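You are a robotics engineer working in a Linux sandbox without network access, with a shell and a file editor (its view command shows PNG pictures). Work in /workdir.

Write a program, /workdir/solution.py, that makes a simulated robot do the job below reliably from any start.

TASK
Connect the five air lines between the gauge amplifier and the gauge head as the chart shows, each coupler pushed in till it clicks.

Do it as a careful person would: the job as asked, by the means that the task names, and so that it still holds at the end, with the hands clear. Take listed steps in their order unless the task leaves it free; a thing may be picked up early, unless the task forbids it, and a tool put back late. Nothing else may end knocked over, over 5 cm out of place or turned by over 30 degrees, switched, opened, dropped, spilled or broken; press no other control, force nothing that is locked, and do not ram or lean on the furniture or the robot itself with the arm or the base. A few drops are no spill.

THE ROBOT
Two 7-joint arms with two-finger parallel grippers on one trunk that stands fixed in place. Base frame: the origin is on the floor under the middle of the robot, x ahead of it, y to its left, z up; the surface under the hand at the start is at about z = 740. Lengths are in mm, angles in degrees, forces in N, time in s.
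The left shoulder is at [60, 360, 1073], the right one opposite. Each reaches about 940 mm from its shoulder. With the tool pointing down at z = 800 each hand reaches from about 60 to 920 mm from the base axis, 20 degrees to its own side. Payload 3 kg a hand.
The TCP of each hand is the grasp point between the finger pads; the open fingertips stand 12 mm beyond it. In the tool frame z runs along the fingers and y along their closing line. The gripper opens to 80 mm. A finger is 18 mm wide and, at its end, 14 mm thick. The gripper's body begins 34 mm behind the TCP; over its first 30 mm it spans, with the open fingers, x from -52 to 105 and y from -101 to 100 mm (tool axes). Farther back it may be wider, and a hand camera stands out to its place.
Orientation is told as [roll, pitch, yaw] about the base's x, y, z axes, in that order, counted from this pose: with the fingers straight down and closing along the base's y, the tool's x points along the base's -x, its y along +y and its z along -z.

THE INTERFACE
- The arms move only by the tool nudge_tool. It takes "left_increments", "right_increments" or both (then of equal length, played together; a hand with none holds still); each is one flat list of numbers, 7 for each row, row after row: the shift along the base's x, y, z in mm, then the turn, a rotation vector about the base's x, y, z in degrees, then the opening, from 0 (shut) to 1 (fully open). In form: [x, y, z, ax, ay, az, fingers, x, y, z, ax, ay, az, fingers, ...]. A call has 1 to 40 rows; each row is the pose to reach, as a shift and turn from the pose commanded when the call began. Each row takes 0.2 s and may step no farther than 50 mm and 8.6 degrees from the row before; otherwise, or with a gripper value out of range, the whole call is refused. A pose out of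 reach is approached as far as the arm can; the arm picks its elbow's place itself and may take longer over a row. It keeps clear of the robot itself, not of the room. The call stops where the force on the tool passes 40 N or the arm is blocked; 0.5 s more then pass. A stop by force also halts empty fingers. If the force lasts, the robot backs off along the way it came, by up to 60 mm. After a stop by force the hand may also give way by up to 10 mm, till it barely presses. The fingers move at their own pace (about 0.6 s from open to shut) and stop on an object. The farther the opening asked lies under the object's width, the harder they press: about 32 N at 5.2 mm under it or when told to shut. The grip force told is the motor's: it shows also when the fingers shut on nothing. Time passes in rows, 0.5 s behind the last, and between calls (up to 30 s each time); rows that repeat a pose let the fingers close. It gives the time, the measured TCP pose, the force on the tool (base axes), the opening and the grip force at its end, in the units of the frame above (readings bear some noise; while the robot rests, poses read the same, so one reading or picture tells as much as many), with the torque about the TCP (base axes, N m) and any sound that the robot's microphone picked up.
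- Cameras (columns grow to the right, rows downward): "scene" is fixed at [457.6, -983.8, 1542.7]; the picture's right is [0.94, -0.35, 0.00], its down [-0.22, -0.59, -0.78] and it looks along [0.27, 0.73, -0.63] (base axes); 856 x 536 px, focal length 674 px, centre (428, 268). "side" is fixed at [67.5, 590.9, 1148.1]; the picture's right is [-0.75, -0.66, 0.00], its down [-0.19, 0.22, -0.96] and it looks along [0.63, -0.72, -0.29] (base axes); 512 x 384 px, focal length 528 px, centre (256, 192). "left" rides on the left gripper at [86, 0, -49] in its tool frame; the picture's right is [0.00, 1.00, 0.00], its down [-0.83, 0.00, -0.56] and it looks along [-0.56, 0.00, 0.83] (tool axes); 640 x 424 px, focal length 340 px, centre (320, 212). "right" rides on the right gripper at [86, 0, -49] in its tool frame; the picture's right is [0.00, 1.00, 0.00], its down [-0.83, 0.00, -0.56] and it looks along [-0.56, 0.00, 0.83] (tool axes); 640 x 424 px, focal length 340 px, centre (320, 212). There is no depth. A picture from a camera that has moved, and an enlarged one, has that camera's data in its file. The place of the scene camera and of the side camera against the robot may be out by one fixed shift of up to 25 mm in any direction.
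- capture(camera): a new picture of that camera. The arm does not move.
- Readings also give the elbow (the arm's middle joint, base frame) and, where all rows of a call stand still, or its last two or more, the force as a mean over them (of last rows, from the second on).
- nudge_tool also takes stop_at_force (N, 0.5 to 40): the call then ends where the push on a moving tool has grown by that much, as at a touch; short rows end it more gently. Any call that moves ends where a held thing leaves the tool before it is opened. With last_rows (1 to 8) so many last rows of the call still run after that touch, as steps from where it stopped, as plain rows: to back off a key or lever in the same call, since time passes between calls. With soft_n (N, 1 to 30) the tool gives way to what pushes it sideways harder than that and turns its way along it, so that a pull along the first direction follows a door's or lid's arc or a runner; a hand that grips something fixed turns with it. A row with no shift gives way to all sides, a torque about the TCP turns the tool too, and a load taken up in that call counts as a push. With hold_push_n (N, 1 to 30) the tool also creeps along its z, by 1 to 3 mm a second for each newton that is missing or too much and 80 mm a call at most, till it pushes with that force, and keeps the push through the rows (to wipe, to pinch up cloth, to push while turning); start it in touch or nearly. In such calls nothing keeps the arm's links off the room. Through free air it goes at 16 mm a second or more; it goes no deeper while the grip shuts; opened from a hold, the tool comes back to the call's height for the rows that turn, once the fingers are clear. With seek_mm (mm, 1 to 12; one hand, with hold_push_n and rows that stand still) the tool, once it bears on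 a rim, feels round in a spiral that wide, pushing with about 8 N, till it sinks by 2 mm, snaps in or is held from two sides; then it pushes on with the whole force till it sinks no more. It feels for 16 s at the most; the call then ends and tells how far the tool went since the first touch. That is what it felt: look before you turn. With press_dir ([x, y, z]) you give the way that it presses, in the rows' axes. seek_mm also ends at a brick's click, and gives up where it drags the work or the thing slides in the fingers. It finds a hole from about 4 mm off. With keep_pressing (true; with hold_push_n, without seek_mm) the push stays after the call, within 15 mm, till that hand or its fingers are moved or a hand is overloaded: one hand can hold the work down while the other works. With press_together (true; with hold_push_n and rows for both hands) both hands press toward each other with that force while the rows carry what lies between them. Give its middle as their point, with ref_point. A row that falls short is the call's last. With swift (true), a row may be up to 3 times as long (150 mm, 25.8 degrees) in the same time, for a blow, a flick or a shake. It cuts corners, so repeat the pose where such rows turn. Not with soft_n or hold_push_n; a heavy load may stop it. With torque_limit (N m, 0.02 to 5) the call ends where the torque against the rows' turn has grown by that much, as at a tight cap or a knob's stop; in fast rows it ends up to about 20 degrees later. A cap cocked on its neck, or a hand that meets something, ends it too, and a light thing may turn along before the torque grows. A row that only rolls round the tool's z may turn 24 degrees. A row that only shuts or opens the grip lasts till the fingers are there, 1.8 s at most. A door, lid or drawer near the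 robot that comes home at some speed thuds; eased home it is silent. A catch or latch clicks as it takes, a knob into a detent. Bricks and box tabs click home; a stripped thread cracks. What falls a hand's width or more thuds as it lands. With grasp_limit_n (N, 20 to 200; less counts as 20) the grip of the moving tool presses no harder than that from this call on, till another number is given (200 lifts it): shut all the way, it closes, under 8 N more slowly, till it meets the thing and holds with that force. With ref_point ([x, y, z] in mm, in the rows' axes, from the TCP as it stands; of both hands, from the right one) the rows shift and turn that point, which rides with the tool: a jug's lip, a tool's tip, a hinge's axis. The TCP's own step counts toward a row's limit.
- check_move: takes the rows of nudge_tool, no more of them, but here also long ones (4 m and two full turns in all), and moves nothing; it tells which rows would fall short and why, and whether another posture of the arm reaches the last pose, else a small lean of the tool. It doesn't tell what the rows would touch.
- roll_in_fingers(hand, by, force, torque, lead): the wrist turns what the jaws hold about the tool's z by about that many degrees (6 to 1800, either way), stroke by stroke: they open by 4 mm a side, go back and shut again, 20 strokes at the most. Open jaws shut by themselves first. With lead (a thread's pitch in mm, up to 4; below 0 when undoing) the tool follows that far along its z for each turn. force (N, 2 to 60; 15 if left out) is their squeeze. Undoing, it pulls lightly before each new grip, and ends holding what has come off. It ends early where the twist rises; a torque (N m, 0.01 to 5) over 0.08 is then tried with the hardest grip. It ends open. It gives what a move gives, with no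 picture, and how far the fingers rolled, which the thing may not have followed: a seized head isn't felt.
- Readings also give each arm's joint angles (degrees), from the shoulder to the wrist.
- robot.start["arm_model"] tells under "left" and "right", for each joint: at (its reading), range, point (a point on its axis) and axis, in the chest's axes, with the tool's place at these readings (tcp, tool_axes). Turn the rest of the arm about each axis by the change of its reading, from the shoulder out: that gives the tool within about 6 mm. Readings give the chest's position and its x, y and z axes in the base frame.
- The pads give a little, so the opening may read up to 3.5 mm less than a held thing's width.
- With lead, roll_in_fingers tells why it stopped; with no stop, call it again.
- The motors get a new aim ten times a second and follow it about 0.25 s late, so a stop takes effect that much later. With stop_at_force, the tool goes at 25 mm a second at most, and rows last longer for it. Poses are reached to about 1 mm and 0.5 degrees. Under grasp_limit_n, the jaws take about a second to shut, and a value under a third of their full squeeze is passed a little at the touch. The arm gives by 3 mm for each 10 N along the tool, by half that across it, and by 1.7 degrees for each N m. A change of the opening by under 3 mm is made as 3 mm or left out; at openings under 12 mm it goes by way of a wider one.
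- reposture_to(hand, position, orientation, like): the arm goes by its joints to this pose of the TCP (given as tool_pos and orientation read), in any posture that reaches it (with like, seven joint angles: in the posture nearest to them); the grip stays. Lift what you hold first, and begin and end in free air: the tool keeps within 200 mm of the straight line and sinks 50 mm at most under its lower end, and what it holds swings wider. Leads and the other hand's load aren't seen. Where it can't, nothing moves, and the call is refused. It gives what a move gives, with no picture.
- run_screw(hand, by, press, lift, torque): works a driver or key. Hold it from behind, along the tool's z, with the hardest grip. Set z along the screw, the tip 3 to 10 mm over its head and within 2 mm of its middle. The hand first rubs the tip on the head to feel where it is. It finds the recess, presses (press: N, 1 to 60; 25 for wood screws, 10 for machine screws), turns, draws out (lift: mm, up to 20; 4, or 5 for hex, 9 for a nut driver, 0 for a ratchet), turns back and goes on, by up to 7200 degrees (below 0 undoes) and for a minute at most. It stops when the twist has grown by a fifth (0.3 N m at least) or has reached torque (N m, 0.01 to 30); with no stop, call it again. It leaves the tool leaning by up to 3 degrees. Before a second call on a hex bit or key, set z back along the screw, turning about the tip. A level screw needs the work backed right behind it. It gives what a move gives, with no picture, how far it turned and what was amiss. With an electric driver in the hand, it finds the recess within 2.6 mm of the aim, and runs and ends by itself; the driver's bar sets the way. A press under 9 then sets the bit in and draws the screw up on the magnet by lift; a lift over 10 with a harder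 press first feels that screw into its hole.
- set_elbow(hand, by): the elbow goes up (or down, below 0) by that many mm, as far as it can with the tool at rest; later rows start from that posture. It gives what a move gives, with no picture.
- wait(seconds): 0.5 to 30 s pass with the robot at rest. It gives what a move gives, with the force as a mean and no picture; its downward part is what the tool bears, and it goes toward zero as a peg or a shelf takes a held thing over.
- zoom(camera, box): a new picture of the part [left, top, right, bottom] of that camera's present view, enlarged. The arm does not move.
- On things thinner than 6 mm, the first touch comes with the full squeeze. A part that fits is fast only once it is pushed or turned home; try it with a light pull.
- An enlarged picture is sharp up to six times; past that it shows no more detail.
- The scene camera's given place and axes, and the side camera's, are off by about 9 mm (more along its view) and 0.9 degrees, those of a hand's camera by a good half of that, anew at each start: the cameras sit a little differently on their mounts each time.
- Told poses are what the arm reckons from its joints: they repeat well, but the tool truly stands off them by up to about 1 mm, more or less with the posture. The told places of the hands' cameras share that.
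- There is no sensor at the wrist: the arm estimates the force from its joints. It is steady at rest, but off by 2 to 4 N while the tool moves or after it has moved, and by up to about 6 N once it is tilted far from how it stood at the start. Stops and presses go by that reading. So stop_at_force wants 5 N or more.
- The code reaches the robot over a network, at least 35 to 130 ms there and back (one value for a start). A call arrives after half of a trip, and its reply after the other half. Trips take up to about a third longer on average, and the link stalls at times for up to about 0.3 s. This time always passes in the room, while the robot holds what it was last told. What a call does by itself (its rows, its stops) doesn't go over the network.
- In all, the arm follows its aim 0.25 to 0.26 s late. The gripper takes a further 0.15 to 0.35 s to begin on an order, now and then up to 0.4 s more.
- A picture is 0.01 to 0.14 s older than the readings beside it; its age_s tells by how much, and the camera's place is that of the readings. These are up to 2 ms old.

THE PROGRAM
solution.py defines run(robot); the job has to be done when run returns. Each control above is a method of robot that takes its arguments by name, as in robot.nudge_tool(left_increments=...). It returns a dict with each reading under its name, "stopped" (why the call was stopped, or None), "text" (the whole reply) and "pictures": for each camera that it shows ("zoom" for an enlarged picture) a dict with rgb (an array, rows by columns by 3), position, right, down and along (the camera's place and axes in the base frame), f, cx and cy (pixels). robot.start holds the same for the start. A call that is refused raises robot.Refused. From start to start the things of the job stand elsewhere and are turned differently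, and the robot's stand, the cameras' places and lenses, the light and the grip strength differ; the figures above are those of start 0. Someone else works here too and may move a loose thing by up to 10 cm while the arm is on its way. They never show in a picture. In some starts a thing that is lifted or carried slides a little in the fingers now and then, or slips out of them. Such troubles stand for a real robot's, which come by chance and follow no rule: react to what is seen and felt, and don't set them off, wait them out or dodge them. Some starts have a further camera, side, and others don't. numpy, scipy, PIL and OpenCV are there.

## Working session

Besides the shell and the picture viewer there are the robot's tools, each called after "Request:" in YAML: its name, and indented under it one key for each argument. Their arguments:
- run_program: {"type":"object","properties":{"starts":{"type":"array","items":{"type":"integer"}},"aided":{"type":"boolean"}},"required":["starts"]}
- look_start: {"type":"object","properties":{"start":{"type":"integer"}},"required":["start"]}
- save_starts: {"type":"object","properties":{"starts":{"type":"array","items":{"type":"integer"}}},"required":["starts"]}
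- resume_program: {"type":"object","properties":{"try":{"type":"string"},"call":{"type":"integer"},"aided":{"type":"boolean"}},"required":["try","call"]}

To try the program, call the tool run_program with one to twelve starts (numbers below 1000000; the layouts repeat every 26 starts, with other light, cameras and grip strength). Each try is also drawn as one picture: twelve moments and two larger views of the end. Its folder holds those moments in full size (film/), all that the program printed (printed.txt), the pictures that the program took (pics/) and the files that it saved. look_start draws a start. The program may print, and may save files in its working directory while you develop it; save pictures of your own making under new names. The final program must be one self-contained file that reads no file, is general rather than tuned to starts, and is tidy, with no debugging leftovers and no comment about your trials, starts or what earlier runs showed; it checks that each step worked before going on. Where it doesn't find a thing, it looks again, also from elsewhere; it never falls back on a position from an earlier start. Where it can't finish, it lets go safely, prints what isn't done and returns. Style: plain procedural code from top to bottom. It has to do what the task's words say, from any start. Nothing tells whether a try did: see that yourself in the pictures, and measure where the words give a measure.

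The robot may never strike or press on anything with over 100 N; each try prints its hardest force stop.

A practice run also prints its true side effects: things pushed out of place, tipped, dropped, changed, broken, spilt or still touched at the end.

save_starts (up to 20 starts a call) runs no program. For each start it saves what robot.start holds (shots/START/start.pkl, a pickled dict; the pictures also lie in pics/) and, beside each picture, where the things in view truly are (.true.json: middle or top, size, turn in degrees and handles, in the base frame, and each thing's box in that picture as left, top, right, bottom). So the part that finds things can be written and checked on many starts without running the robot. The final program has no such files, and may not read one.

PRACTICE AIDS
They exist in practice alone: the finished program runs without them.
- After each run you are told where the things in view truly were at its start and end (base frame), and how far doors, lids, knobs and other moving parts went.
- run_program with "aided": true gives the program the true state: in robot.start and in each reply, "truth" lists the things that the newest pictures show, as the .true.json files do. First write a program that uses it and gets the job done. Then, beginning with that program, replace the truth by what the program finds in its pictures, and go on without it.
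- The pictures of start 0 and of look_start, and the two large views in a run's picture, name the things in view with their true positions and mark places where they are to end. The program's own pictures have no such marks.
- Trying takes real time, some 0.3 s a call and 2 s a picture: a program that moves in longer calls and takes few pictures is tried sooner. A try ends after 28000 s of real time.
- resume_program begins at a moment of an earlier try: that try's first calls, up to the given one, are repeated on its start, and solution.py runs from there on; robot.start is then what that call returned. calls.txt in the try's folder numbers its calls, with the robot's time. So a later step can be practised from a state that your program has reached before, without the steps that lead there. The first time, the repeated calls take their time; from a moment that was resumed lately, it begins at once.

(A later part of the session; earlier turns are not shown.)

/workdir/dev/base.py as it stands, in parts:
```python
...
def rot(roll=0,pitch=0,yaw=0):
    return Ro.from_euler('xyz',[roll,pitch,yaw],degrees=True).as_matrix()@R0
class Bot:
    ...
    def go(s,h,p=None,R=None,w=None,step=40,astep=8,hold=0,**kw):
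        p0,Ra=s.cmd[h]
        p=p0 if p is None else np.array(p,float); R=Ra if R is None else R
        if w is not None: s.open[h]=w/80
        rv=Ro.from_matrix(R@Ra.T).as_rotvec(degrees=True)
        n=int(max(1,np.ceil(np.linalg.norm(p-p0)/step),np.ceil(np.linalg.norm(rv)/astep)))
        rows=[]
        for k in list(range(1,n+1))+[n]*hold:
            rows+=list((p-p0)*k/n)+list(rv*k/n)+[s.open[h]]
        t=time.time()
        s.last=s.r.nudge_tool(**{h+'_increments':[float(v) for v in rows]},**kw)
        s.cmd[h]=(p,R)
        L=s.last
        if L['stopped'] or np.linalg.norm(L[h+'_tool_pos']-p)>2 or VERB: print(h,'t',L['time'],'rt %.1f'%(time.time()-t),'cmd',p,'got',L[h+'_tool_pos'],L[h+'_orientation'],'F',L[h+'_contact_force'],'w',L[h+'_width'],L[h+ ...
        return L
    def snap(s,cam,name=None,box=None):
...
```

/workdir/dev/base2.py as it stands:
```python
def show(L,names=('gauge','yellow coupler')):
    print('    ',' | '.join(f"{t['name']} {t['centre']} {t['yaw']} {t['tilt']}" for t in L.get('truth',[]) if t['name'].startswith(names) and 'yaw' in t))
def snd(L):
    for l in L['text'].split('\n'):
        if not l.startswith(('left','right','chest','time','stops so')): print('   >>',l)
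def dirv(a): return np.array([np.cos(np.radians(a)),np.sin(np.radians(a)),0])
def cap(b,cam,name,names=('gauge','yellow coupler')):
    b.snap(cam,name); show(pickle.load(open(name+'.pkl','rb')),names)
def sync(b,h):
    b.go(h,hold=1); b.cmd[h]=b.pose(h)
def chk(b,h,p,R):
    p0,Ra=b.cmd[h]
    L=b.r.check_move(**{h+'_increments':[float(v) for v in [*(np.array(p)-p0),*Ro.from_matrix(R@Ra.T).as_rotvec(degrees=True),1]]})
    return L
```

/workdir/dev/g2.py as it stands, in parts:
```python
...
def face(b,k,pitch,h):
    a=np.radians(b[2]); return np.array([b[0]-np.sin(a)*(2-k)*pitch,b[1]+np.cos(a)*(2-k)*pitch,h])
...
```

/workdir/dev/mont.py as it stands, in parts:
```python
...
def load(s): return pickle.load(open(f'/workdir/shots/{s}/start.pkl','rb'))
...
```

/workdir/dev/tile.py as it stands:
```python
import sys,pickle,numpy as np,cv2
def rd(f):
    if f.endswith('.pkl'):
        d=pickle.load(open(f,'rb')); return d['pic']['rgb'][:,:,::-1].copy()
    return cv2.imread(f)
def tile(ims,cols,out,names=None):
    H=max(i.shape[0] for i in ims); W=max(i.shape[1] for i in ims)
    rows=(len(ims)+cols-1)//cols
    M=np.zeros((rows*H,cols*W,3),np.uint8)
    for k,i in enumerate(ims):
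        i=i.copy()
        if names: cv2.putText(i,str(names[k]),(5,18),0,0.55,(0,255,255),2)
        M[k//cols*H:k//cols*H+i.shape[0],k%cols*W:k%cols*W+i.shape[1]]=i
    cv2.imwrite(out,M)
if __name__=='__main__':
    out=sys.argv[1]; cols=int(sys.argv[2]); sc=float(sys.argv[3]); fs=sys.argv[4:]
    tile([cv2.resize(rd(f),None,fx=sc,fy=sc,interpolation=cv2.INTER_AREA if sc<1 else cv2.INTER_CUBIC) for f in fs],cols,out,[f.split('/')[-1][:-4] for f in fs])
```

View /workdir/dev/v/a.png

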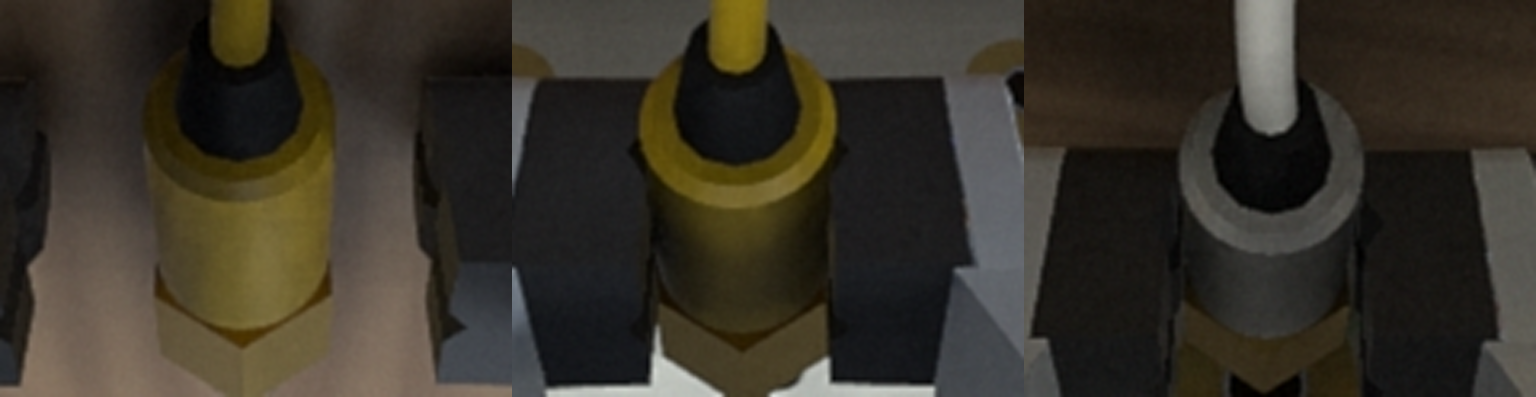

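```bash
cd /workdir; cat > dev/e14.py <<'E'
def tr(L):
    return max([t for t in L['truth'] if t['name']=='blue coupler'],key=lambda t:t['centre'][1])
def run(robot):
    b=Bot(robot); h='left'
    b.go(h,[620,280,900],rot(),w=80,step=48); b.snap(h,'pad',[440,290,640,424])
    for pit,back,z in ((0,8,753.5),(0,10.5,753.5),(0,13,753.5),(0,10.5,755),(0,10.5,757),(-8,10.5,754),(-8,12,754),(-16,12,755),(-16,14,755),(-8,12,756)):
        b.snap(h,'x'); t=tr(robot.capture(camera=h)); a=t['yaw']-180*np.sign(t['yaw'])+90
        g=np.r_[t['centre'][:2],z]-back*dirv(a); R=rot(0,pit,a)
        b.go(h,g+[0,0,30],R,w=28,step=48); b.go(h,g,step=15); L=b.go(h,g,w=0,hold=4); w1=L[h+'_width']; z1=L[h+'_tool_pos'][2]; F=L[h+'_contact_force']
        b.go(h,g+[0,0,30.5],step=20); b.snap(h,'g%d_%d_%d'%(-pit,back,z),[240,300,400,424]); L=robot.capture(camera=h); t=tr(L); q=np.array(t['centre'])-b.last[h+'_tool_pos']
        print(pit,back,z,'w',w1,b.last[h+'_width'],b.last[h+'_finger_force'],'z',z1,F,'in hand %.1f %.1f'%(q@dirv(a),q[2]),t['tilt'])
        b.go(h,g+[0,0,.5],step=15); b.go(h,w=28,hold=3); b.go(h,g+[0,0,60],step=30)
E
(echo VERB=0; cat dev/base.py dev/base2.py dev/rg.py dev/e14.py) | sed 's/>2 or VERB/>20 or VERB/' > solution.py
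```

```text
(no output)
```

Request:
run_program:
  starts: [1]
  aided: true

```text
start 1: the program ran to its end; ended at 93 s after 112 calls; force stops 0; side effects: none; picture: runs/017_start1/film.png
truly, at the start (base frame, mm): blue air line middle [552.0, 86.0, 743.0]; blue coupler middle [550.0, 364.0, 747.0], turned -180.0 degrees; blue coupler middle [554.0, -192.0, 748.0], turned -178.0 degrees; red air line middle [477.0, 66.0, 743.0]; red coupler middle [475.0, 344.0, 747.0], turned -179.0 degrees; red coupler middle [479.0, -212.0, 747.0], turned -179.0 degrees; yellow air line middle [630.0, 92.0, 744.0]; yellow coupler middle [621.0, 369.0, 747.0], turned -178.0 degrees; yellow coupler middle [644.0, -183.0, 747.0], turned 179.0 degrees; green air line middle [626.0, 105.0, 743.0]; green coupler middle [667.0, 377.0, 747.0], turned 173.0 degrees; green coupler middle [600.0, -161.0, 747.0], turned -165.0 degrees; white air line middle [560.0, -59.0, 743.0]; white coupler middle [595.0, 217.0, 747.0], turned 173.0 degrees; white coupler middle [527.0, -335.0, 747.0], turned 173.0 degrees; gauge head middle [798.0, -148.0, 795.0], turned -97.0 degrees
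truly, at the end (base frame, mm): blue air line middle [547.0, 90.0, 743.0]; blue coupler middle [550.0, 368.0, 747.0], turned 178.0 degrees; blue coupler middle [552.0, -188.0, 748.0], turned -177.0 degrees; red air line middle [477.0, 66.0, 743.0]; red coupler middle [475.0, 344.0, 747.0], turned -179.0 degrees; red coupler middle [479.0, -212.0, 747.0], turned -179.0 degrees; yellow air line middle [630.0, 92.0, 744.0]; yellow coupler middle [621.0, 369.0, 747.0], turned -178.0 degrees; yellow coupler middle [644.0, -183.0, 747.0], turned 179.0 degrees; green air line middle [626.0, 105.0, 743.0]; green coupler middle [667.0, 377.0, 747.0], turned 173.0 degrees; green coupler middle [600.0, -161.0, 747.0], turned -165.0 degrees; white air line middle [560.0, -59.0, 743.0]; white coupler middle [595.0, 217.0, 747.0], turned 173.0 degrees; white coupler middle [527.0, -335.0, 747.0], turned 173.0 degrees; gauge amplifier middle [800.0, 131.0, 820.0], turned -74.0 degrees
0 8 753.5 w 13.8 13.8 31.3 z 753.8 [-1.5, 0.2, -0.2] in hand 8.3 -5.7 90
0 10.5 753.5 w 13.8 13.8 31.1 z 753.5 [0.6, 0.5, 0.4] in hand 10.8 -6.3 90
0 13 753.5 w 13.8 13.8 31.2 z 753.7 [0.4, 1.5, -1.0] in hand 13.0 -6.5 90
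0 10.5 755 w 13.8 13.8 31.2 z 754.9 [-0.6, 0.8, -0.4] in hand 10.2 -7.8 90
0 10.5 757 w 13.4 13.4 30.7 z 757.0 [-0.1, 0.5, 0.2] in hand 11.0 -8.9 90
-8 10.5 754 w 13.8 13.8 30.9 z 754.0 [-0.1, 1.9, 0.6] in hand 11.2 -5.9 90
-8 12 754 w 13.8 13.8 30.3 z 753.8 [-0.8, 1.6, -0.9] in hand 12.1 -6.1 90
-16 12 755 w 13.8 13.8 30.7 z 754.9 [-1.0, 2.9, -0.7] in hand 12.6 -7.5 90
-16 14 755 w 13.8 13.8 31.0 z 755.2 [-1.2, 2.6, -1.3] in hand 14.0 -8.3 90
-8 12 756 w 13.6 13.6 31.0 z 755.9 [-1.6, 1.5, -0.5] in hand 11.7 -8.4 90
```

```bash
cd /workdir; d=runs/017_start1; python3 dev/tile.py dev/v/a.png 4 0.6 $d/pad.pkl $d/g*.pkl
```

```text
(no output)
```

View /workdir/dev/v/a.png

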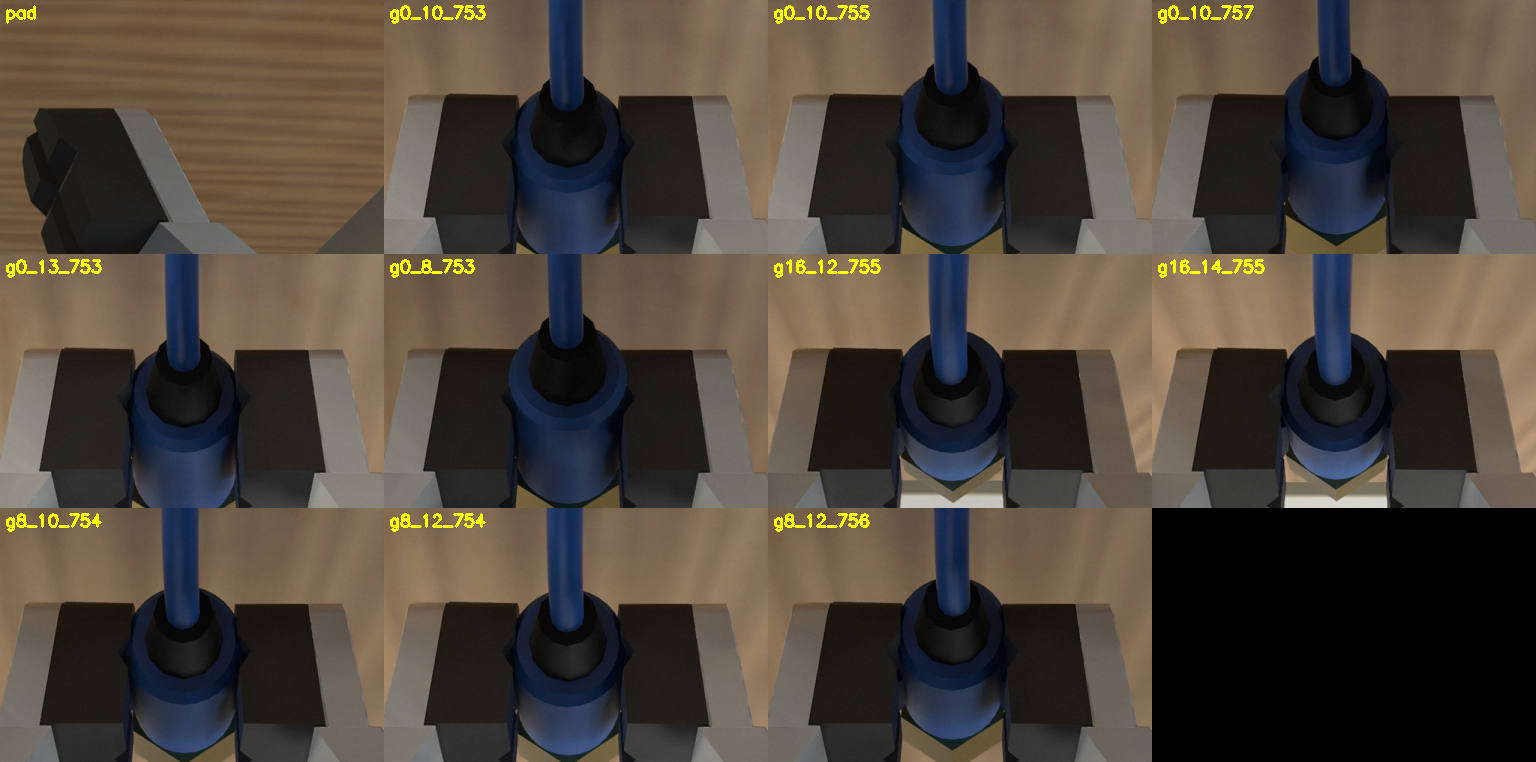

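```bash
cd /workdir; cat > dev/e15.py <<'E'
def run(robot):
    b=Bot(robot)
    T={}
    for h,y in (('left',200),('right',-250)):
        b.go(h,[600,y,1000],rot(0,-12,0),step=48)
        for t in robot.capture(camera=h)['truth']: T[t['name'],tuple(t['centre'])]=t
    for t in robot.capture(camera='scene')['truth']: T[t['name'],tuple(t['centre'])]=t
    T=list(T.values())
    b.go('left',[500,400,1050],rot(),step=48); b.go('right',[500,-400,1050],rot(),step=48)
    C=[t for t in T if t['name'].endswith('coupler') and t['centre'][2]<749]
    used=None
    for h,name,off,k in (('left','gauge amplifier',75.1,0),('right','gauge head',84.5,4)):
        s=1 if h=='left' else -1
        B=[t for t in T if t['name']==name]
        for y in (60,-60,160):
            if B: break
            b.go(h,[640,s*y+(100 if s>0 else -160),930],rot(0,-12,0),step=48); B=[t for t in robot.capture(camera=h)['truth'] if t['name']==name]
        if not B: print('no',name); b.go(h,[500,400*s,1050],rot(),step=48); continue
        B=B[0]; pa=B['yaw']+90; n=dirv(pa); t=dirv(pa+90)
        P=np.r_[B['centre'][:2],768]-off*n+t*(44*(2-k)-.5)
        cs=[c for c in C if s*(c['centre'][1]+60)>0 and c['name']!=used and abs(abs(c['yaw'])-180)<20 and c['centre'][0]<P[0]-100]
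        c=max(cs,key=lambda c:c['centre'][0]); used=c['name']
        a=c['yaw']-180*np.sign(c['yaw'])+90*s
        g=np.r_[c['centre'][:2],754]-11.5*dirv(a); pit=-8
        R=rot(0,pit,a); b.go(h,g+[0,0,60],R,w=28,step=48); b.go(h,g,step=15); b.go(h,g,w=0,hold=4); b.go(h,g+[0,0,80],step=30)
        R=rot(0,pit,pa); Z=np.array([0,0,6.7])
        b.go(h,P-n*70+[0,0,50],R,step=40,astep=8); b.go(h,P+Z-n*42,step=20)
        def mine(L): return min([t for t in L['truth'] if t['name']==used],key=lambda t:np.linalg.norm(t['centre']-P))
        m=mine(robot.capture(camera=h)); print(name[6:9],b.last[h+'_width'],b.last[h+'_finger_force'],m['centre'][2],m['tilt'],end=' : ')
        Z[2]+=768-m['centre'][2]
        for d in (34,30,26):
            L=b.go(h,P+Z-n*d,hold=2); F=np.array(L[h+'_contact_force'])
            print('%.0f/%.0f'%((P-L[h+'_tool_pos'])@n,-F@n),end=' ')
        for j in range(8):
            rows=[]
            for r in (.5,1,.5,0,-.5,-1,-.5,0,0): rows+=[0,0,0,*(n*r*12),0]
            L=b.last=robot.nudge_tool(**{h+'_increments':[float(v) for v in rows]},hold_push_n=12 if j<5 else 15,press_dir=[float(v) for v in n],ref_point=[0,0,-float(Z[2])])
            F=np.array(L[h+'_contact_force'])
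            print('[%.1f/%.0f t%d]%s'%((P-L[h+'_tool_pos'])@n,-F@n,mine(L)['tilt'],'*' if 'heard' in L['text'] else ''),end=' ')
            if 'heard' in L['text'] or L['stopped']: break
        sync(b,h); b.go(h,w=26,hold=4); b.go(h,P-n*50+[0,0,90],step=30)
        L=robot.capture(camera=h); print('cpl %.0f'%((P-mine(L)['centre'])@n),end=' ')
        for t in L['truth']:
            if t['name']==name: print('moved',np.array(t['centre'])-B['centre'],t['yaw']-B['yaw'],end='')
        print()
        b.go(h,[500,400*s,1050],rot(),w=80,step=48)
E
(echo VERB=0; cat dev/base.py dev/base2.py dev/rg.py dev/e15.py) | sed 's/>2 or VERB/>20 or VERB/' > solution.py
```

```text
(no output)
```

Request:
run_program:
  starts: [1,27,17,28,9,35,29,21]
  aided: true

```text
start 1: the program ran to its end; ended at 68 s after 46 calls; force stops 0; side effects: none; picture: runs/018_start1/film.png
truly, at the start (base frame, mm): blue air line middle [552.0, 86.0, 743.0]; blue coupler middle [550.0, 364.0, 747.0], turned -180.0 degrees; blue coupler middle [554.0, -192.0, 748.0], turned -178.0 degrees; red air line middle [477.0, 66.0, 743.0]; red coupler middle [475.0, 344.0, 747.0], turned -179.0 degrees; red coupler middle [479.0, -212.0, 747.0], turned -179.0 degrees; yellow air line middle [630.0, 92.0, 744.0]; yellow coupler middle [621.0, 369.0, 747.0], turned -178.0 degrees; yellow coupler middle [644.0, -183.0, 747.0], turned 179.0 degrees; green air line middle [626.0, 105.0, 743.0]; green coupler middle [667.0, 377.0, 747.0], turned 173.0 degrees; green coupler middle [600.0, -161.0, 747.0], turned -165.0 degrees; white air line middle [560.0, -59.0, 743.0]; white coupler middle [595.0, 217.0, 747.0], turned 173.0 degrees; white coupler middle [527.0, -335.0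, 747.0], turned 173.0 degrees; gauge head middle [798.0, -148.0, 795.0], turned -97.0 degrees
truly, at the end (base frame, mm): blue air line middle [552.0, 86.0, 743.0]; blue coupler middle [550.0, 364.0, 747.0], turned -180.0 degrees; blue coupler middle [554.0, -192.0, 748.0], turned -179.0 degrees; red air line middle [477.0, 66.0, 743.0]; red coupler middle [475.0, 344.0, 747.0], turned -179.0 degrees; red coupler middle [479.0, -212.0, 747.0], turned -179.0 degrees; yellow air line middle [624.0, 92.0, 744.0]; yellow coupler middle [621.0, 369.0, 747.0], turned -179.0 degrees; yellow coupler middle [644.0, -183.0, 747.0], turned 179.0 degrees; green air line middle [614.0, 3.0, 746.0]; green coupler middle [648.0, 275.0, 748.0], turned 168.0 degrees; green coupler middle [691.0, -223.0, 767.0], turned -97.0 degrees; white air line middle [578.0, -42.0, 747.0]; white coupler middle [691.0, 191.0, 768.0], turned 106.0 degrees; white coupler middle [529.0, -314.0, 748.0], turned 173.0 degrees
amp 13.6 31.4 765.0 90 : 35/1 33/6 29/9 [27.1/12 t91] [25.4/14 t91] [23.6/11 t91]* cpl 13 moved [0. 0. 0.] 0.0
hea 13.8 31.1 768.0 90 : 34/6 32/6 29/10 [26.5/10 t91] [24.7/10 t92] [22.8/9 t92] [21.2/8 t92]* cpl 13 moved [0. 0. 0.] 0.0

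start 27: the program ran to its end; ended at 62 s after 44 calls; force stops 0; side effects: none; picture: runs/018_start27/film.png
truly, at the start (base frame, mm): blue air line middle [552.0, 86.0, 743.0]; blue coupler middle [550.0, 364.0, 747.0], turned -180.0 degrees; blue coupler middle [554.0, -192.0, 748.0], turned -178.0 degrees; red air line middle [477.0, 66.0, 743.0]; red coupler middle [475.0, 344.0, 747.0], turned -180.0 degrees; red coupler middle [479.0, -212.0, 747.0], turned -180.0 degrees; yellow air line middle [630.0, 92.0, 744.0]; yellow coupler middle [621.0, 368.0, 747.0], turned -178.0 degrees; yellow coupler middle [644.0, -183.0, 747.0], turned 179.0 degrees; green air line middle [626.0, 105.0, 743.0]; green coupler middle [667.0, 376.0, 747.0], turned 173.0 degrees; green coupler middle [600.0, -161.0, 747.0], turned -165.0 degrees; white air line middle [560.0, -59.0, 743.0]; white coupler middle [595.0, 217.0, 747.0], turned 173.0 degrees; white coupler middle [527.0, -335.0, 747.0], turned 173.0 degrees; gauge head middle [798.0, -148.0, 795.0], turned -97.0 degrees
truly, at the end (base frame, mm): blue air line middle [552.0, 86.0, 743.0]; blue coupler middle [550.0, 364.0, 747.0], turned -180.0 degrees; blue coupler middle [554.0, -192.0, 748.0], turned -179.0 degrees; red air line middle [477.0, 66.0, 743.0]; red coupler middle [475.0, 344.0, 747.0], turned -180.0 degrees; red coupler middle [479.0, -212.0, 747.0], turned -180.0 degrees; yellow air line middle [624.0, 92.0, 744.0]; yellow coupler middle [621.0, 370.0, 748.0], turned 177.0 degrees; yellow coupler middle [644.0, -184.0, 748.0], turned -180.0 degrees; green air line middle [615.0, 3.0, 746.0]; green coupler middle [649.0, 275.0, 748.0], turned 168.0 degrees;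 green coupler middle [691.0, -223.0, 768.0], turned -97.0 degrees; white air line middle [579.0, -42.0, 747.0]; white coupler middle [692.0, 191.0, 768.0], turned 106.0 degrees; white coupler middle [529.0, -314.0, 748.0], turned 173.0 degrees
amp 13.3 41.6 765.0 90 : 34/1 32/6 29/8 [26.8/13 t90] [24.5/14 t90] [22.5/14 t90]* cpl 12 moved [0. 0. 0.] 0.0
hea 13.7 41.9 768.0 90 : 35/-1 31/4 30/10 [26.6/11 t91] [23.3/10 t91]* cpl 13 moved [0. 0. 0.] 0.0

start 17: the program ran to its end; ended at 71 s after 46 calls; force stops 0; side effects: none; picture: runs/018_start17/film.png
truly, at the start (base frame, mm): blue air line middle [695.0, -111.0, 743.0]; blue coupler middle [694.0, 167.0, 747.0], turned -180.0 degrees; blue coupler middle [695.0, -389.0, 747.0], turned -180.0 degrees; red air line middle [536.0, -118.0, 743.0]; red coupler middle [468.0, 152.0, 747.0], turned -166.0 degrees; red coupler middle [605.0, -387.0, 747.0], turned -166.0 degrees; yellow air line middle [708.0, 104.0, 743.0]; yellow coupler middle [708.0, 382.0, 747.0], turned 180.0 degrees; yellow coupler middle [707.0, -174.0, 747.0], turned 180.0 degrees; green air line middle [567.0, -16.0, 743.0]; green coupler middle [512.0, 257.0, 747.0], turned -168.0 degrees; green coupler middle [624.0, -288.0, 747.0], turned -167.0 degrees; white air line middle [595.0, 74.0, 743.0]; white coupler middle [599.0, 352.0, 747.0], turned 180.0 degrees; white coupler middle [568.0, -202.0, 751.0], turned 165.0 degrees; gauge head middle [817.0, -139.0, 795.0], turned -90.0 degrees
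truly, at the end (base frame, mm): blue air line middle [695.0, -111.0, 743.0]; blue coupler middle [694.0, 167.0, 747.0], turned -180.0 degrees; blue coupler middle [695.0, -389.0, 747.0], turned -180.0 degrees; red air line middle [536.0, -118.0, 743.0]; red coupler middle [468.0, 152.0, 747.0], turned -166.0 degrees; red coupler middle [605.0, -387.0, 747.0], turned -166.0 degrees; yellow air line middle [708.0, 104.0, 743.0]; yellow coupler middle [708.0, 382.0, 747.0], turned 180.0 degrees; yellow coupler middle [707.0, -174.0, 747.0], turned 180.0 degrees; green air line middle [577.0, -24.0, 746.0]; green coupler middle [514.0, 244.0, 748.0], turned -170.0 degrees; green coupler middle [719.0, -227.0, 767.0], turned -90.0 degrees; white air line middle [586.0, 57.0, 747.0]; white coupler middle [739.0, 211.0, 767.0], turned 91.0 degrees; white coupler middle [580.0, -203.0, 748.0], turned 179.0 degrees
amp 13.8 25.4 768.0 90 : 34/1 32/6 29/11 [27.4/14 t91] [24.9/11 t91] [22.8/13 t92]* cpl 13 moved [0. 0. 0.] 0.0
hea 13.8 24.9 769.0 90 : 34/1 32/6 30/13 [27.9/10 t92] [26.7/9 t92] [24.9/10 t92] [23.4/9 t92]* cpl 14 moved [0. 0. 0.] 0.0

start 28: the program ran to its end; ended at 67 s after 44 calls; force stops 0; side effects: none; picture: runs/018_start28/film.png
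truly, at the start (base frame, mm): blue air line middle [630.0, -138.0, 743.0]; blue coupler middle [638.0, 139.0, 747.0], turned 178.0 degrees; blue coupler middle [655.0, -411.0, 747.0], turned -165.0 degrees; red air line middle [595.0, -286.0, 743.0]; red coupler middle [606.0, -10.0, 747.0], turned 176.0 degrees; red coupler middle [581.0, -558.0, 747.0], turned -170.0 degrees; yellow air line middle [686.0, -128.0, 743.0]; yellow coupler middle [695.0, 150.0, 747.0], turned 178.0 degrees; yellow coupler middle [677.0, -406.0, 747.0], turned 178.0 degrees; green air line middle [557.0, -225.0, 745.0]; green coupler middle [510.0, 49.0, 747.0], turned -168.0 degrees; green coupler middle [620.0, -495.0, 747.0], turned -163.0 degrees; white air line middle [557.0, -200.0, 743.0]; white coupler middle [584.0, 73.0, 747.0], turned -180.0 degrees; white coupler middle [533.0, -472.0, 747.0], turned -180.0 degrees; gauge head middle [803.0, -285.0, 795.0], turned -98.0 degrees
truly, at the end (base frame, mm): blue air line middle [635.0, -138.0, 746.0]; blue coupler middle [736.0, 73.0, 767.0], turned 99.0 degrees; blue coupler middle [653.0, -409.0, 748.0], turned -174.0 degrees; red air line middle [595.0, -258.0, 747.0]; red coupler middle [594.0, -10.0, 748.0], turned -174.0 degrees; red coupler middle [695.0, -359.0, 767.0], turned -98.0 degrees; yellow air line middle [686.0, -128.0, 743.0]; yellow coupler middle [695.0, 150.0, 747.0], turned 178.0 degrees; yellow coupler middle [677.0, -406.0, 747.0], turned 178.0 degrees; green air line middle [557.0, -225.0, 744.0]; green coupler middle [510.0, 49.0, 747.0], turned -168.0 degrees; green coupler middle [620.0, -495.0, 747.0], turned -164.0 degrees; white air line middle [557.0, -200.0, 743.0]; white coupler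 middle [584.0, 73.0, 747.0], turned -180.0 degrees; white coupler middle [533.0, -472.0, 747.0], turned -180.0 degrees; gauge head middle [803.0, -285.0, 795.0], turned -98.0 degrees
amp 13.7 30.8 769.0 90 : 35/-1 32/6 29/11 [27.2/11 t92] [25.4/15 t92] [23.7/12 t92] [22.0/13 t92]* cpl 12 moved [0. 0. 0.] 0.0
hea 13.7 31.1 768.0 90 : 35/0 32/7 29/11 [26.7/10 t91] [24.2/12 t92] [21.9/11 t92]* cpl 12 moved [0. 0. 0.] 0.0

start 9: the program ran to its end; ended at 75 s after 48 calls; force stops 0; side effects: none; picture: runs/018_start9/film.png
truly, at the start (base frame, mm): blue air line middle [682.0, -58.0, 743.0]; blue coupler middle [687.0, 218.0, 747.0], turned -179.0 degrees; blue coupler middle [671.0, -333.0, 747.0], turned 179.0 degrees; red air line middle [675.0, 23.0, 744.0]; red coupler middle [650.0, 298.0, 747.0], turned -173.0 degrees; red coupler middle [694.0, -253.0, 747.0], turned 177.0 degrees; yellow air line middle [740.0, 29.0, 743.0]; yellow coupler middle [736.0, 306.0, 747.0], turned -179.0 degrees; yellow coupler middle [743.0, -249.0, 747.0], turned -179.0 degrees; green air line middle [555.0, 26.0, 743.0]; green coupler middle [527.0, 303.0, 747.0], turned -174.0 degrees; green coupler middle [584.0, -250.0, 747.0], turned -174.0 degrees; white air line middle [627.0, -79.0, 743.0]; white coupler middle [639.0, 199.0, 747.0], turned -178.0 degrees; white coupler middle [604.0, -356.0, 747.0], turned 175.0 degrees; gauge head middle [872.0, -176.0, 795.0], turned -90.0 degrees
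truly, at the end (base frame, mm): blue air line middle [680.0, -63.0, 746.0]; blue coupler middle [688.0, 208.0, 748.0], turned 180.0 degrees; blue coupler middle [774.0, -265.0, 767.0], turned -90.0 degrees; red air line middle [649.0, -6.0, 747.0]; red coupler middle [742.0, 172.0, 767.0], turned 102.0 degrees; red coupler middle [695.0, -258.0, 748.0], turned 174.0 degrees; yellow air line middle [740.0, 29.0, 743.0]; yellow coupler middle [736.0, 306.0, 747.0], turned -179.0 degrees; yellow coupler middle [743.0, -249.0, 747.0], turned -179.0 degrees; green air line middle [555.0, 26.0, 743.0]; green coupler middle [527.0, 303.0, 747.0], turned -174.0 degrees; green coupler middle [584.0, -250.0, 747.0], turned -174.0 degrees; white air line middle [626.0, -79.0, 743.0]; white coupler middle [639.0, 199.0, 747.0], turned -178.0 degrees; white coupler middle [604.0, -356.0, 747.0], turned 175.0 degrees
amp 13.7 33.1 769.0 90 : 34/4 31/7 29/13 [27.5/16 t92] [26.4/15 t92] [25.4/11 t92] [23.9/12 t92] [22.6/12 t92]* cpl 12 moved [0. 0. 0.] 0.0
hea 13.7 32.9 768.0 90 : 34/1 32/8 29/13 [27.2/12 t92] [25.9/10 t92] [24.9/11 t92] [23.6/12 t92]* cpl 14 moved [0. 0. 0.] 0.0

start 35: the program ran to its end; ended at 67 s after 45 calls; force stops 0; side effects: none; picture: runs/018_start35/film.png
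truly, at the start (base frame, mm): blue air line middle [682.0, -57.0, 743.0]; blue coupler middle [687.0, 218.0, 747.0], turned -179.0 degrees; blue coupler middle [671.0, -332.0, 747.0], turned 179.0 degrees; red air line middle [675.0, 23.0, 744.0]; red coupler middle [650.0, 298.0, 747.0], turned -173.0 degrees; red coupler middle [694.0, -252.0, 747.0], turned 177.0 degrees; yellow air line middle [740.0, 29.0, 743.0]; yellow coupler middle [736.0, 307.0, 747.0], turned -179.0 degrees; yellow coupler middle [743.0, -249.0, 747.0], turned -179.0 degrees; green air line middle [555.0, 27.0, 743.0]; green coupler middle [527.0, 303.0, 747.0], turned -174.0 degrees; green coupler middle [585.0, -250.0, 747.0], turned -174.0 degrees; white air line middle [627.0, -79.0, 743.0]; white coupler middle [639.0, 199.0, 747.0], turned -178.0 degrees; white coupler middle [604.0, -356.0, 747.0], turned 175.0 degrees; gauge amplifier middle [846.0, 104.0, 820.0], turned -78.0 degrees
truly, at the end (base frame, mm): blue air line middle [678.0, -63.0, 746.0]; blue coupler middle [688.0, 209.0, 747.0], turned 179.0 degrees; blue coupler middle [774.0, -264.0, 768.0], turned -90.0 degrees; red air line middle [649.0, -8.0, 747.0]; red coupler middle [743.0, 172.0, 767.0], turned 102.0 degrees; red coupler middle [697.0, -262.0, 748.0], turned 179.0 degrees; yellow air line middle [740.0, 29.0, 743.0]; yellow coupler middle [736.0, 307.0, 747.0], turned -179.0 degrees; yellow coupler middle [743.0, -249.0, 747.0], turned -179.0 degrees; green air line middle [555.0, 27.0, 743.0]; green coupler middle [527.0, 303.0, 747.0], turned -174.0 degrees; green coupler middle [585.0, -250.0, 747.0], turned -174.0 degrees; white air line middle [626.0, -79.0, 743.0]; white coupler middle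 [639.0, 199.0, 747.0], turned -178.0 degrees; white coupler middle [604.0, -356.0, 747.0], turned 175.0 degrees
amp 13.7 33.4 768.0 90 : 34/0 32/7 29/11 [27.1/14 t91] [25.5/12 t92] [24.1/11 t92] [22.6/10 t92]* cpl 12 moved [0. 0. 0.] 0.0
hea 13.7 34.1 768.0 90 : 34/-1 32/5 29/9 [26.4/9 t91] [24.1/9 t91]* cpl 14 moved [0. 0. 0.] 0.0

start 29: the program ran to its end; ended at 76 s after 47 calls; force stops 0; side effects: none; picture: runs/018_start29/film.png
truly, at the start (base frame, mm): blue air line middle [633.0, 52.0, 743.0]; blue coupler middle [636.0, 330.0, 747.0], turned 179.0 degrees; blue coupler middle [630.0, -226.0, 747.0], turned 179.0 degrees; red air line middle [468.0, 18.0, 743.0]; red coupler middle [467.0, 296.0, 747.0], turned -180.0 degrees; red coupler middle [468.0, -260.0, 747.0], turned -180.0 degrees; yellow air line middle [691.0, 111.0, 743.0]; yellow coupler middle [695.0, 389.0, 747.0], turned 179.0 degrees; yellow coupler middle [686.0, -167.0, 747.0], turned 179.0 degrees; green air line middle [515.0, 133.0, 743.0]; green coupler middle [518.0, 412.0, 747.0], turned 180.0 degrees; green coupler middle [514.0, -145.0, 747.0], turned 180.0 degrees; white air line middle [574.0, -16.0, 743.0]; white coupler middle [553.0, 261.0, 747.0], turned -176.0 degrees; white coupler middle [594.0, -294.0, 747.0], turned -176.0 degrees; gauge head middle [806.0, -82.0, 795.0], turned -86.0 degrees
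truly, at the end (base frame, mm): blue air line middle [633.0, 52.0, 743.0]; blue coupler middle [636.0, 330.0, 747.0], turned 179.0 degrees; blue coupler middle [630.0, -226.0, 747.0], turned 179.0 degrees; red air line middle [468.0, 18.0, 743.0]; red coupler middle [467.0, 296.0, 747.0], turned -180.0 degrees; red coupler middle [468.0, -260.0, 747.0], turned -180.0 degrees; yellow air line middle [691.0, 111.0, 743.0]; yellow coupler middle [695.0, 389.0, 747.0], turned 179.0 degrees; yellow coupler middle [686.0, -167.0, 747.0], turned 179.0 degrees; green air line middle [568.0, 17.0, 747.0]; green coupler middle [520.0, 286.0, 748.0], turned -177.0 degrees; green coupler middle [715.0, -177.0, 767.0], turned -86.0 degrees; white air line middle [599.0, 57.0, 746.0]; white coupler middle [711.0, 274.0, 767.0], turned 96.0 degrees; white coupler middle [588.0, -217.0, 748.0], turned -176.0 degrees
amp 13.7 26.8 768.0 90 : 34/1 32/7 29/10 [26.9/12 t92] [25.7/12 t92] [23.5/12 t92] [21.3/14 t92]* cpl 12 moved [0. 0. 0.] 0.0
hea 13.7 27.2 769.0 90 : 34/-1 32/5 28/8 [26.3/12 t92] [24.7/9 t92] [23.2/12 t92] [21.3/12 t92]* cpl 13 moved [0. 0. 0.] 0.0

start 21: the program ran to its end; ended at 68 s after 46 calls; force stops 0; side effects: none; picture: runs/018_start21/film.png
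truly, at the start (base frame, mm): blue air line middle [634.0, 126.0, 743.0]; blue coupler middle [615.0, 403.0, 747.0], turned -176.0 degrees; blue coupler middle [654.0, -152.0, 747.0], turned -176.0 degrees; red air line middle [599.0, -35.0, 743.0]; red coupler middle [598.0, 243.0, 747.0], turned -180.0 degrees; red coupler middle [601.0, -313.0, 747.0], turned -180.0 degrees; yellow air line middle [726.0, 119.0, 743.0]; yellow coupler middle [701.0, 396.0, 747.0], turned -175.0 degrees; yellow coupler middle [750.0, -158.0, 747.0], turned -175.0 degrees; green air line middle [537.0, 60.0, 743.0]; green coupler middle [563.0, 337.0, 747.0], turned 175.0 degrees; green coupler middle [512.0, -217.0, 747.0], turned 175.0 degrees; white air line middle [697.0, 7.0, 743.0]; white coupler middle [641.0, 279.0, 747.0], turned -168.0 degrees; white coupler middle [754.0, -265.0, 747.0], turned -168.0 degrees; gauge head middle [867.0, -82.0, 795.0], turned -90.0 degrees
truly, at the end (base frame, mm): blue air line middle [645.0, 37.0, 746.0]; blue coupler middle [620.0, 310.0, 748.0], turned 179.0 degrees; blue coupler middle [770.0, -171.0, 767.0], turned -90.0 degrees; red air line middle [599.0, -35.0, 743.0]; red coupler middle [598.0, 243.0, 747.0], turned -180.0 degrees; red coupler middle [601.0, -313.0, 747.0], turned -180.0 degrees; yellow air line middle [726.0, 119.0, 743.0]; yellow coupler middle [701.0, 396.0, 747.0], turned -175.0 degrees; yellow coupler middle [750.0, -158.0, 747.0], turned -175.0 degrees; green air line middle [537.0, 60.0, 743.0]; green coupler middle [563.0, 337.0, 747.0], turned 175.0 degrees; green coupler middle [512.0, -217.0, 747.0], turned 175.0 degrees; white air line middle [693.0, 75.0, 746.0]; white coupler middle [776.0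, 282.0, 767.0], turned 87.0 degrees; white coupler middle [738.0, -194.0, 748.0], turned -165.0 degrees
amp 13.8 26.2 767.0 90 : 35/2 32/5 30/14 [28.2/12 t92] [26.7/11 t92] [25.4/11 t92] [23.6/11 t92]* cpl 13 moved [0. 0. 0.] 0.0
hea 13.8 25.5 768.0 90 : 34/-1 32/4 28/8 [25.6/12 t92] [23.9/10 t92] [21.9/8 t92]* cpl 12 moved [0. 0. 0.] 0.0
```

```bash
mkdir -p /workdir/src; cd /workdir; cat > src/p1_core.py <<'E'
"""Connects five air lines between a gauge amplifier and a gauge head as a chart shows.

Lengths are in mm, angles in degrees and forces in N; places are in the base frame.
"""
from types import SimpleNamespace as Record

import cv2
import numpy as np
from scipy.optimize import least_squares, linear_sum_assignment, minimize
from scipy.spatial.transform import Rotation

HANDS = ("left", "right")
SIDE = {"left": 1, "right": -1}
UP = np.array([0.0, 0.0, 1.0])
TABLE = 740.0
CAMERA_PLACE = np.array([86.0, 0.0, -49.0])
CAMERA_SIGHT = np.array([-0.562, 0.0, 0.827])

PORT_PITCH = 44.0
PORT_HEIGHT = 28.0
BOX_WIDTH = 235.0
BOX_HEIGHT = 60.0
RING_OUTER, RING_INNER = 10.2, 4.35


# ---------------------------------------------------------------- geometry

def heading(yaw):
    return np.array([np.cos(np.radians(yaw)), np.sin(np.radians(yaw)), 0.0])


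def bearing(vector):
    return np.degrees(np.arctan2(vector[1], vector[0]))


def wrap(angle):
    return (angle + 180) % 360 - 180


def unit(vector):
    return vector / np.linalg.norm(vector)


def turn(vector):
    return Rotation.from_rotvec(vector, degrees=True).as_matrix()


def tool_axes(roll=0.0, pitch=0.0, yaw=0.0):
    """The tool's axes, as columns, for an orientation as the robot tells it."""
    return Rotation.from_euler("xyz", [roll, pitch, yaw], degrees=True).as_matrix() @ np.diag([-1.0, 1.0, -1.0])


def circle(count):
    angles = np.linspace(0, 2 * np.pi, count, endpoint=False)
    return np.stack([np.cos(angles), np.sin(angles)], 1)


def port_place(box, index):
    """The mouth of a port; they are counted from 0 at the left."""
    return box.face + (2 - index) * PORT_PITCH * (heading(box.yaw + 90) + box.slope * UP)


# ---------------------------------------------------------------- pictures

def make_view(picture, mount):
    """A picture with its camera's pose, corrected by the mount's shift and turn."""
    told = np.array([picture["right"], picture["down"], picture["along"]], float)
    return Record(picture=picture, rgb=picture["rgb"], focal=picture["f"],
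                  middle=np.array([picture["cx"], picture["cy"]]) - 0.5,
                  eye=np.array(picture["position"], float) + mount[:3] @ told, axes=turn(-mount[3:]) @ told)


def project(view, points):
    local = (points - view.eye) @ view.axes.T
    return view.middle + view.focal * local[..., :2] / np.maximum(local[..., 2:], 1.0)


def sample(view, image, points):
    """The image's values where the points appear; zero outside the picture."""
    pixels = project(view, points).astype(np.float32)
    rows = pixels.reshape(-1, pixels.shape[-2], 2)
    return cv2.remap(image, rows, None, cv2.INTER_LINEAR).reshape(pixels.shape[:-1] + image.shape[2:])


def grid(origin, down, right, downs, rights):
    """Points of a plane, laid out like the pixels of an image."""
    return origin + np.asarray(downs)[:, None, None] * down + np.asarray(rights)[None, :, None] * right


def peak(image):
    """The row and column of an image's highest point, finer than a pixel."""
    row, column = np.unravel_index(np.argmax(image), image.shape)
    place = []
    for line, at in ((image[:, column], row), (image[row], column)):
        before, top, after = np.pad(line, 1, "reflect")[at:at + 3]
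        place.append(at + 0.5 * (after - before) / max(2 * top - before - after, 1e-9))
    return np.array(place)


# ---------------------------------------------------------------- the two boxes

def brassiness(rgb):
    smooth = cv2.GaussianBlur(rgb.astype(np.float32), (0, 0), 0.7)
    return (smooth[..., 0] + smooth[..., 1] - 2 * smooth[..., 2]) / (smooth.sum(2) + 90)


def find_port_rows(view):
    """Rough poses of the rows of five brass rings in a picture, the clearest first."""
    brass = brassiness(view.rgb)
    step = 2.0
    places = grid(np.array([0, 0, TABLE + PORT_HEIGHT]), heading(0), heading(90),
                  np.arange(560, 960, step), np.arange(-560, 560, step))
    spokes = circle(12) @ np.array([heading(90), UP])
    on = np.array([sample(view, brass, places + 7.3 * spoke) for spoke in spokes])
    off = np.array([sample(view, brass, places + 13.0 * spoke) for spoke in spokes])
    rings = np.minimum(np.sort(on - off, 0)[3], np.median(on, 0) - sample(view, brass, places))
    rings = cv2.GaussianBlur(cv2.dilate(np.clip(rings, 0, 0.12), np.ones((3, 3))), (0, 0), 1.0)
    yaws = np.arange(-45, 46, 1.5)
    votes = np.zeros(yaws.shape + rings.shape, np.float32)
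    for vote, yaw in zip(votes, yaws):
        for index in range(-2, 3):
            x, y = index * PORT_PITCH / step * heading(yaw + 90)[:2]
            vote += cv2.warpAffine(rings, np.array([[1, 0, y], [0, 1, x]]), rings.shape[::-1]) / 5
    found = []
    while votes.max() > 0.04 and len(found) < 2:
        which, row, column = np.unravel_index(np.argmax(votes), votes.shape)
        box = Record(face=places[row, column], yaw=yaws[which], slope=0.0, score=votes.max())
        between = np.array([port_place(box, index + 0.5) for index in range(4)])
        on_ring = np.array([port_place(box, index) + 7.3 * UP for index in range(5)])
        brightness = view.rgb.astype(np.float32).sum(2)
        dark = np.median(sample(view, brightness, between)) < 0.8 * np.median(sample(view, brightness, on_ring))
        box.name = "gauge head" if dark else "amplifier"
        found.append(box)
        votes[:, np.linalg.norm(places - box.face, axis=2) < 200] = 0
    return found


def measure_ring(view, brass, place, yaw, reach):
    """Where the ring expected within reach of a place shows in the picture, or None."""
    step = 0.4
    across = heading(yaw + 90)
    half = np.arange(-32, 33) * step
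    radius = np.hypot(*np.meshgrid(half, half))
    pattern = sum(sign * (radius - edge) * np.exp(-0.5 * ((radius - edge) / 0.8) ** 2) / radius.clip(1)
                  for sign, edge in ((-1.0, RING_OUTER), (0.6, RING_INNER)))
    spare = int(reach / step)
    span = np.arange(-32 - spare, 33 + spare) * step
    patch = sample(view, brass, grid(place, UP, across, span, span))
    match = cv2.matchTemplate(patch, (pattern - pattern.mean()).astype(np.float32), cv2.TM_CCORR)
    up, left = (peak(match) - spare) * step
    centre = place + up * UP + left * across
    spokes = circle(24) @ np.array([across, UP])
    hole, inner, rim, outside = sample(view, brass, centre + np.array([2.0, 6.0, 8.8, 11.6])[:, None, None] * spokes)
    whole = np.mean((rim - outside > 0.05) & (inner - hole > 0.05))
    pixel = project(view, centre)
    inside = np.all(pixel > 12) and np.all(pixel < np.array(view.rgb.shape[1::-1]) - 12)
    return pixel if whole > 0.6 and inside and max(abs(up), abs(left)) < reach - step else None


def measure_rings(view, box, reach, indices=range(5)):
    """Sightings (picture, port, pixel) of a box's open ports."""
    brass = brassiness(view.rgb)
    pixels = [(index, measure_ring(view, brass, port_place(box, index), box.yaw, reach)) for index in indices]
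    return [(view.picture, index, pixel) for index, pixel in pixels if pixel is not None]
E
cat > dev/t1.py <<'E'
import sys,pickle,time,glob
exec(open('src/p1_core.py').read())
sys.path.insert(0,'dev')
np.set_printoptions(precision=2,suppress=True,linewidth=200)
def ld(s,n): return pickle.load(open(f'runs/007_start{s}/{n}.pkl','rb'))
S=(0,2,4,5,7,9,13,17,18)
if __name__=='__main__':
  for s in S:
    for n in ('lA','rA','lL','rL'):
        d=ld(s,n); t=time.time(); v=make_view(d['pic'],np.zeros(6))
        print(s,n,[(b.name[:3],*b.face[:2].astype(int).tolist(),float(b.yaw),round(float(b.score),3)) for b in find_port_rows(v)],end=' ')
    print('%.1f'%(time.time()-t))
E
python3 dev/t1.py
```

```text
0 lA [('amp', 776, -30, 10.5, 0.057)] 0 rA [('amp', 776, -40, 12.0, 0.11), ('gau', 766, -286, -6.0, 0.1)] 0 lL [] 0 rL [('gau', 766, -286, -6.0, 0.059)] 0.2
2 lA [('amp', 754, -6, 9.0, 0.06)] 2 rA [('amp', 768, -6, 9.0, 0.098), ('gau', 722, -274, -7.5, 0.091)] 2 lL [] 2 rL [('amp', 768, -6, 9.0, 0.047)] 0.2
4 lA [('amp', 722, 136, 4.5, 0.08), ('gau', 720, -90, -7.5, 0.049)] 4 rA [('gau', 720, -140, -7.5, 0.101), ('gau', 728, 128, 4.5, 0.063)] 4 lL [] 4 rL [] 0.2
5 lA [('amp', 780, 84, 0.0, 0.1), ('gau', 738, -132, 1.5, 0.047)] 5 rA [('gau', 740, -188, 0.0, 0.097), ('amp', 784, 86, 1.5, 0.075)] 5 lL [] 5 rL [] 0.2
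7 lA [('amp', 734, 94, -3.0, 0.084)] 7 rA [('gau', 712, -162, -1.5, 0.094), ('amp', 728, 60, -3.0, 0.054)] 7 lL [] 7 rL [] 0.2
9 lA [('amp', 772, 92, 10.5, 0.048)] 9 rA [('gau', 776, -176, 0.0, 0.072), ('amp', 772, 38, 12.0, 0.055)] 9 lL [] 9 rL [] 0.2
13 lA [('amp', 786, 192, 3.0, 0.111), ('gau', 778, -78, 0.0, 0.096)] 13 rA [('gau', 776, -66, 1.5, 0.071), ('amp', 786, 160, 4.5, 0.041)] 13 lL [('amp', 784, 192, 3.0, 0.085)] 13 rL [('gau', 776, -64, 1.5, 0.04)] 0.2
17 lA [('amp', 756, 122, 1.5, 0.1)] 17 rA [('gau', 738, -140, -1.5, 0.078), ('amp', 764, 76, 0.0, 0.073)] 17 lL [] 17 rL [('gau', 736, -144, -1.5, 0.046)] 0.2
18 lA [('amp', 788, 80, 16.5, 0.049)] 18 rA [('gau', 774, -182, -7.5, 0.074), ('amp', 816, 52, 16.5, 0.062)] 18 lL [] 18 rL [('gau', 776, -178, -7.5, 0.045)] 0.2
```

```bash
cd /workdir; cat > dev/t2.py <<'E'
exec(open('dev/t1.py').read().split("if __name__")[0])
from tile import tile
ims=[]
for s,n in ((9,'lA'),(9,'rA'),(18,'lA'),(13,'rA')):
    v=make_view(ld(s,n)['pic'],np.zeros(6)); b=brassiness(v.rgb)
    ims+=[v.rgb[100:330,:,::-1],cv2.cvtColor(np.clip(b*600+40,0,255).astype(np.uint8),cv2.COLOR_GRAY2BGR)[100:330]]
tile(ims,2,'dev/v/a.png')
E
python3 dev/t2.py
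```

```text
(no output)
```

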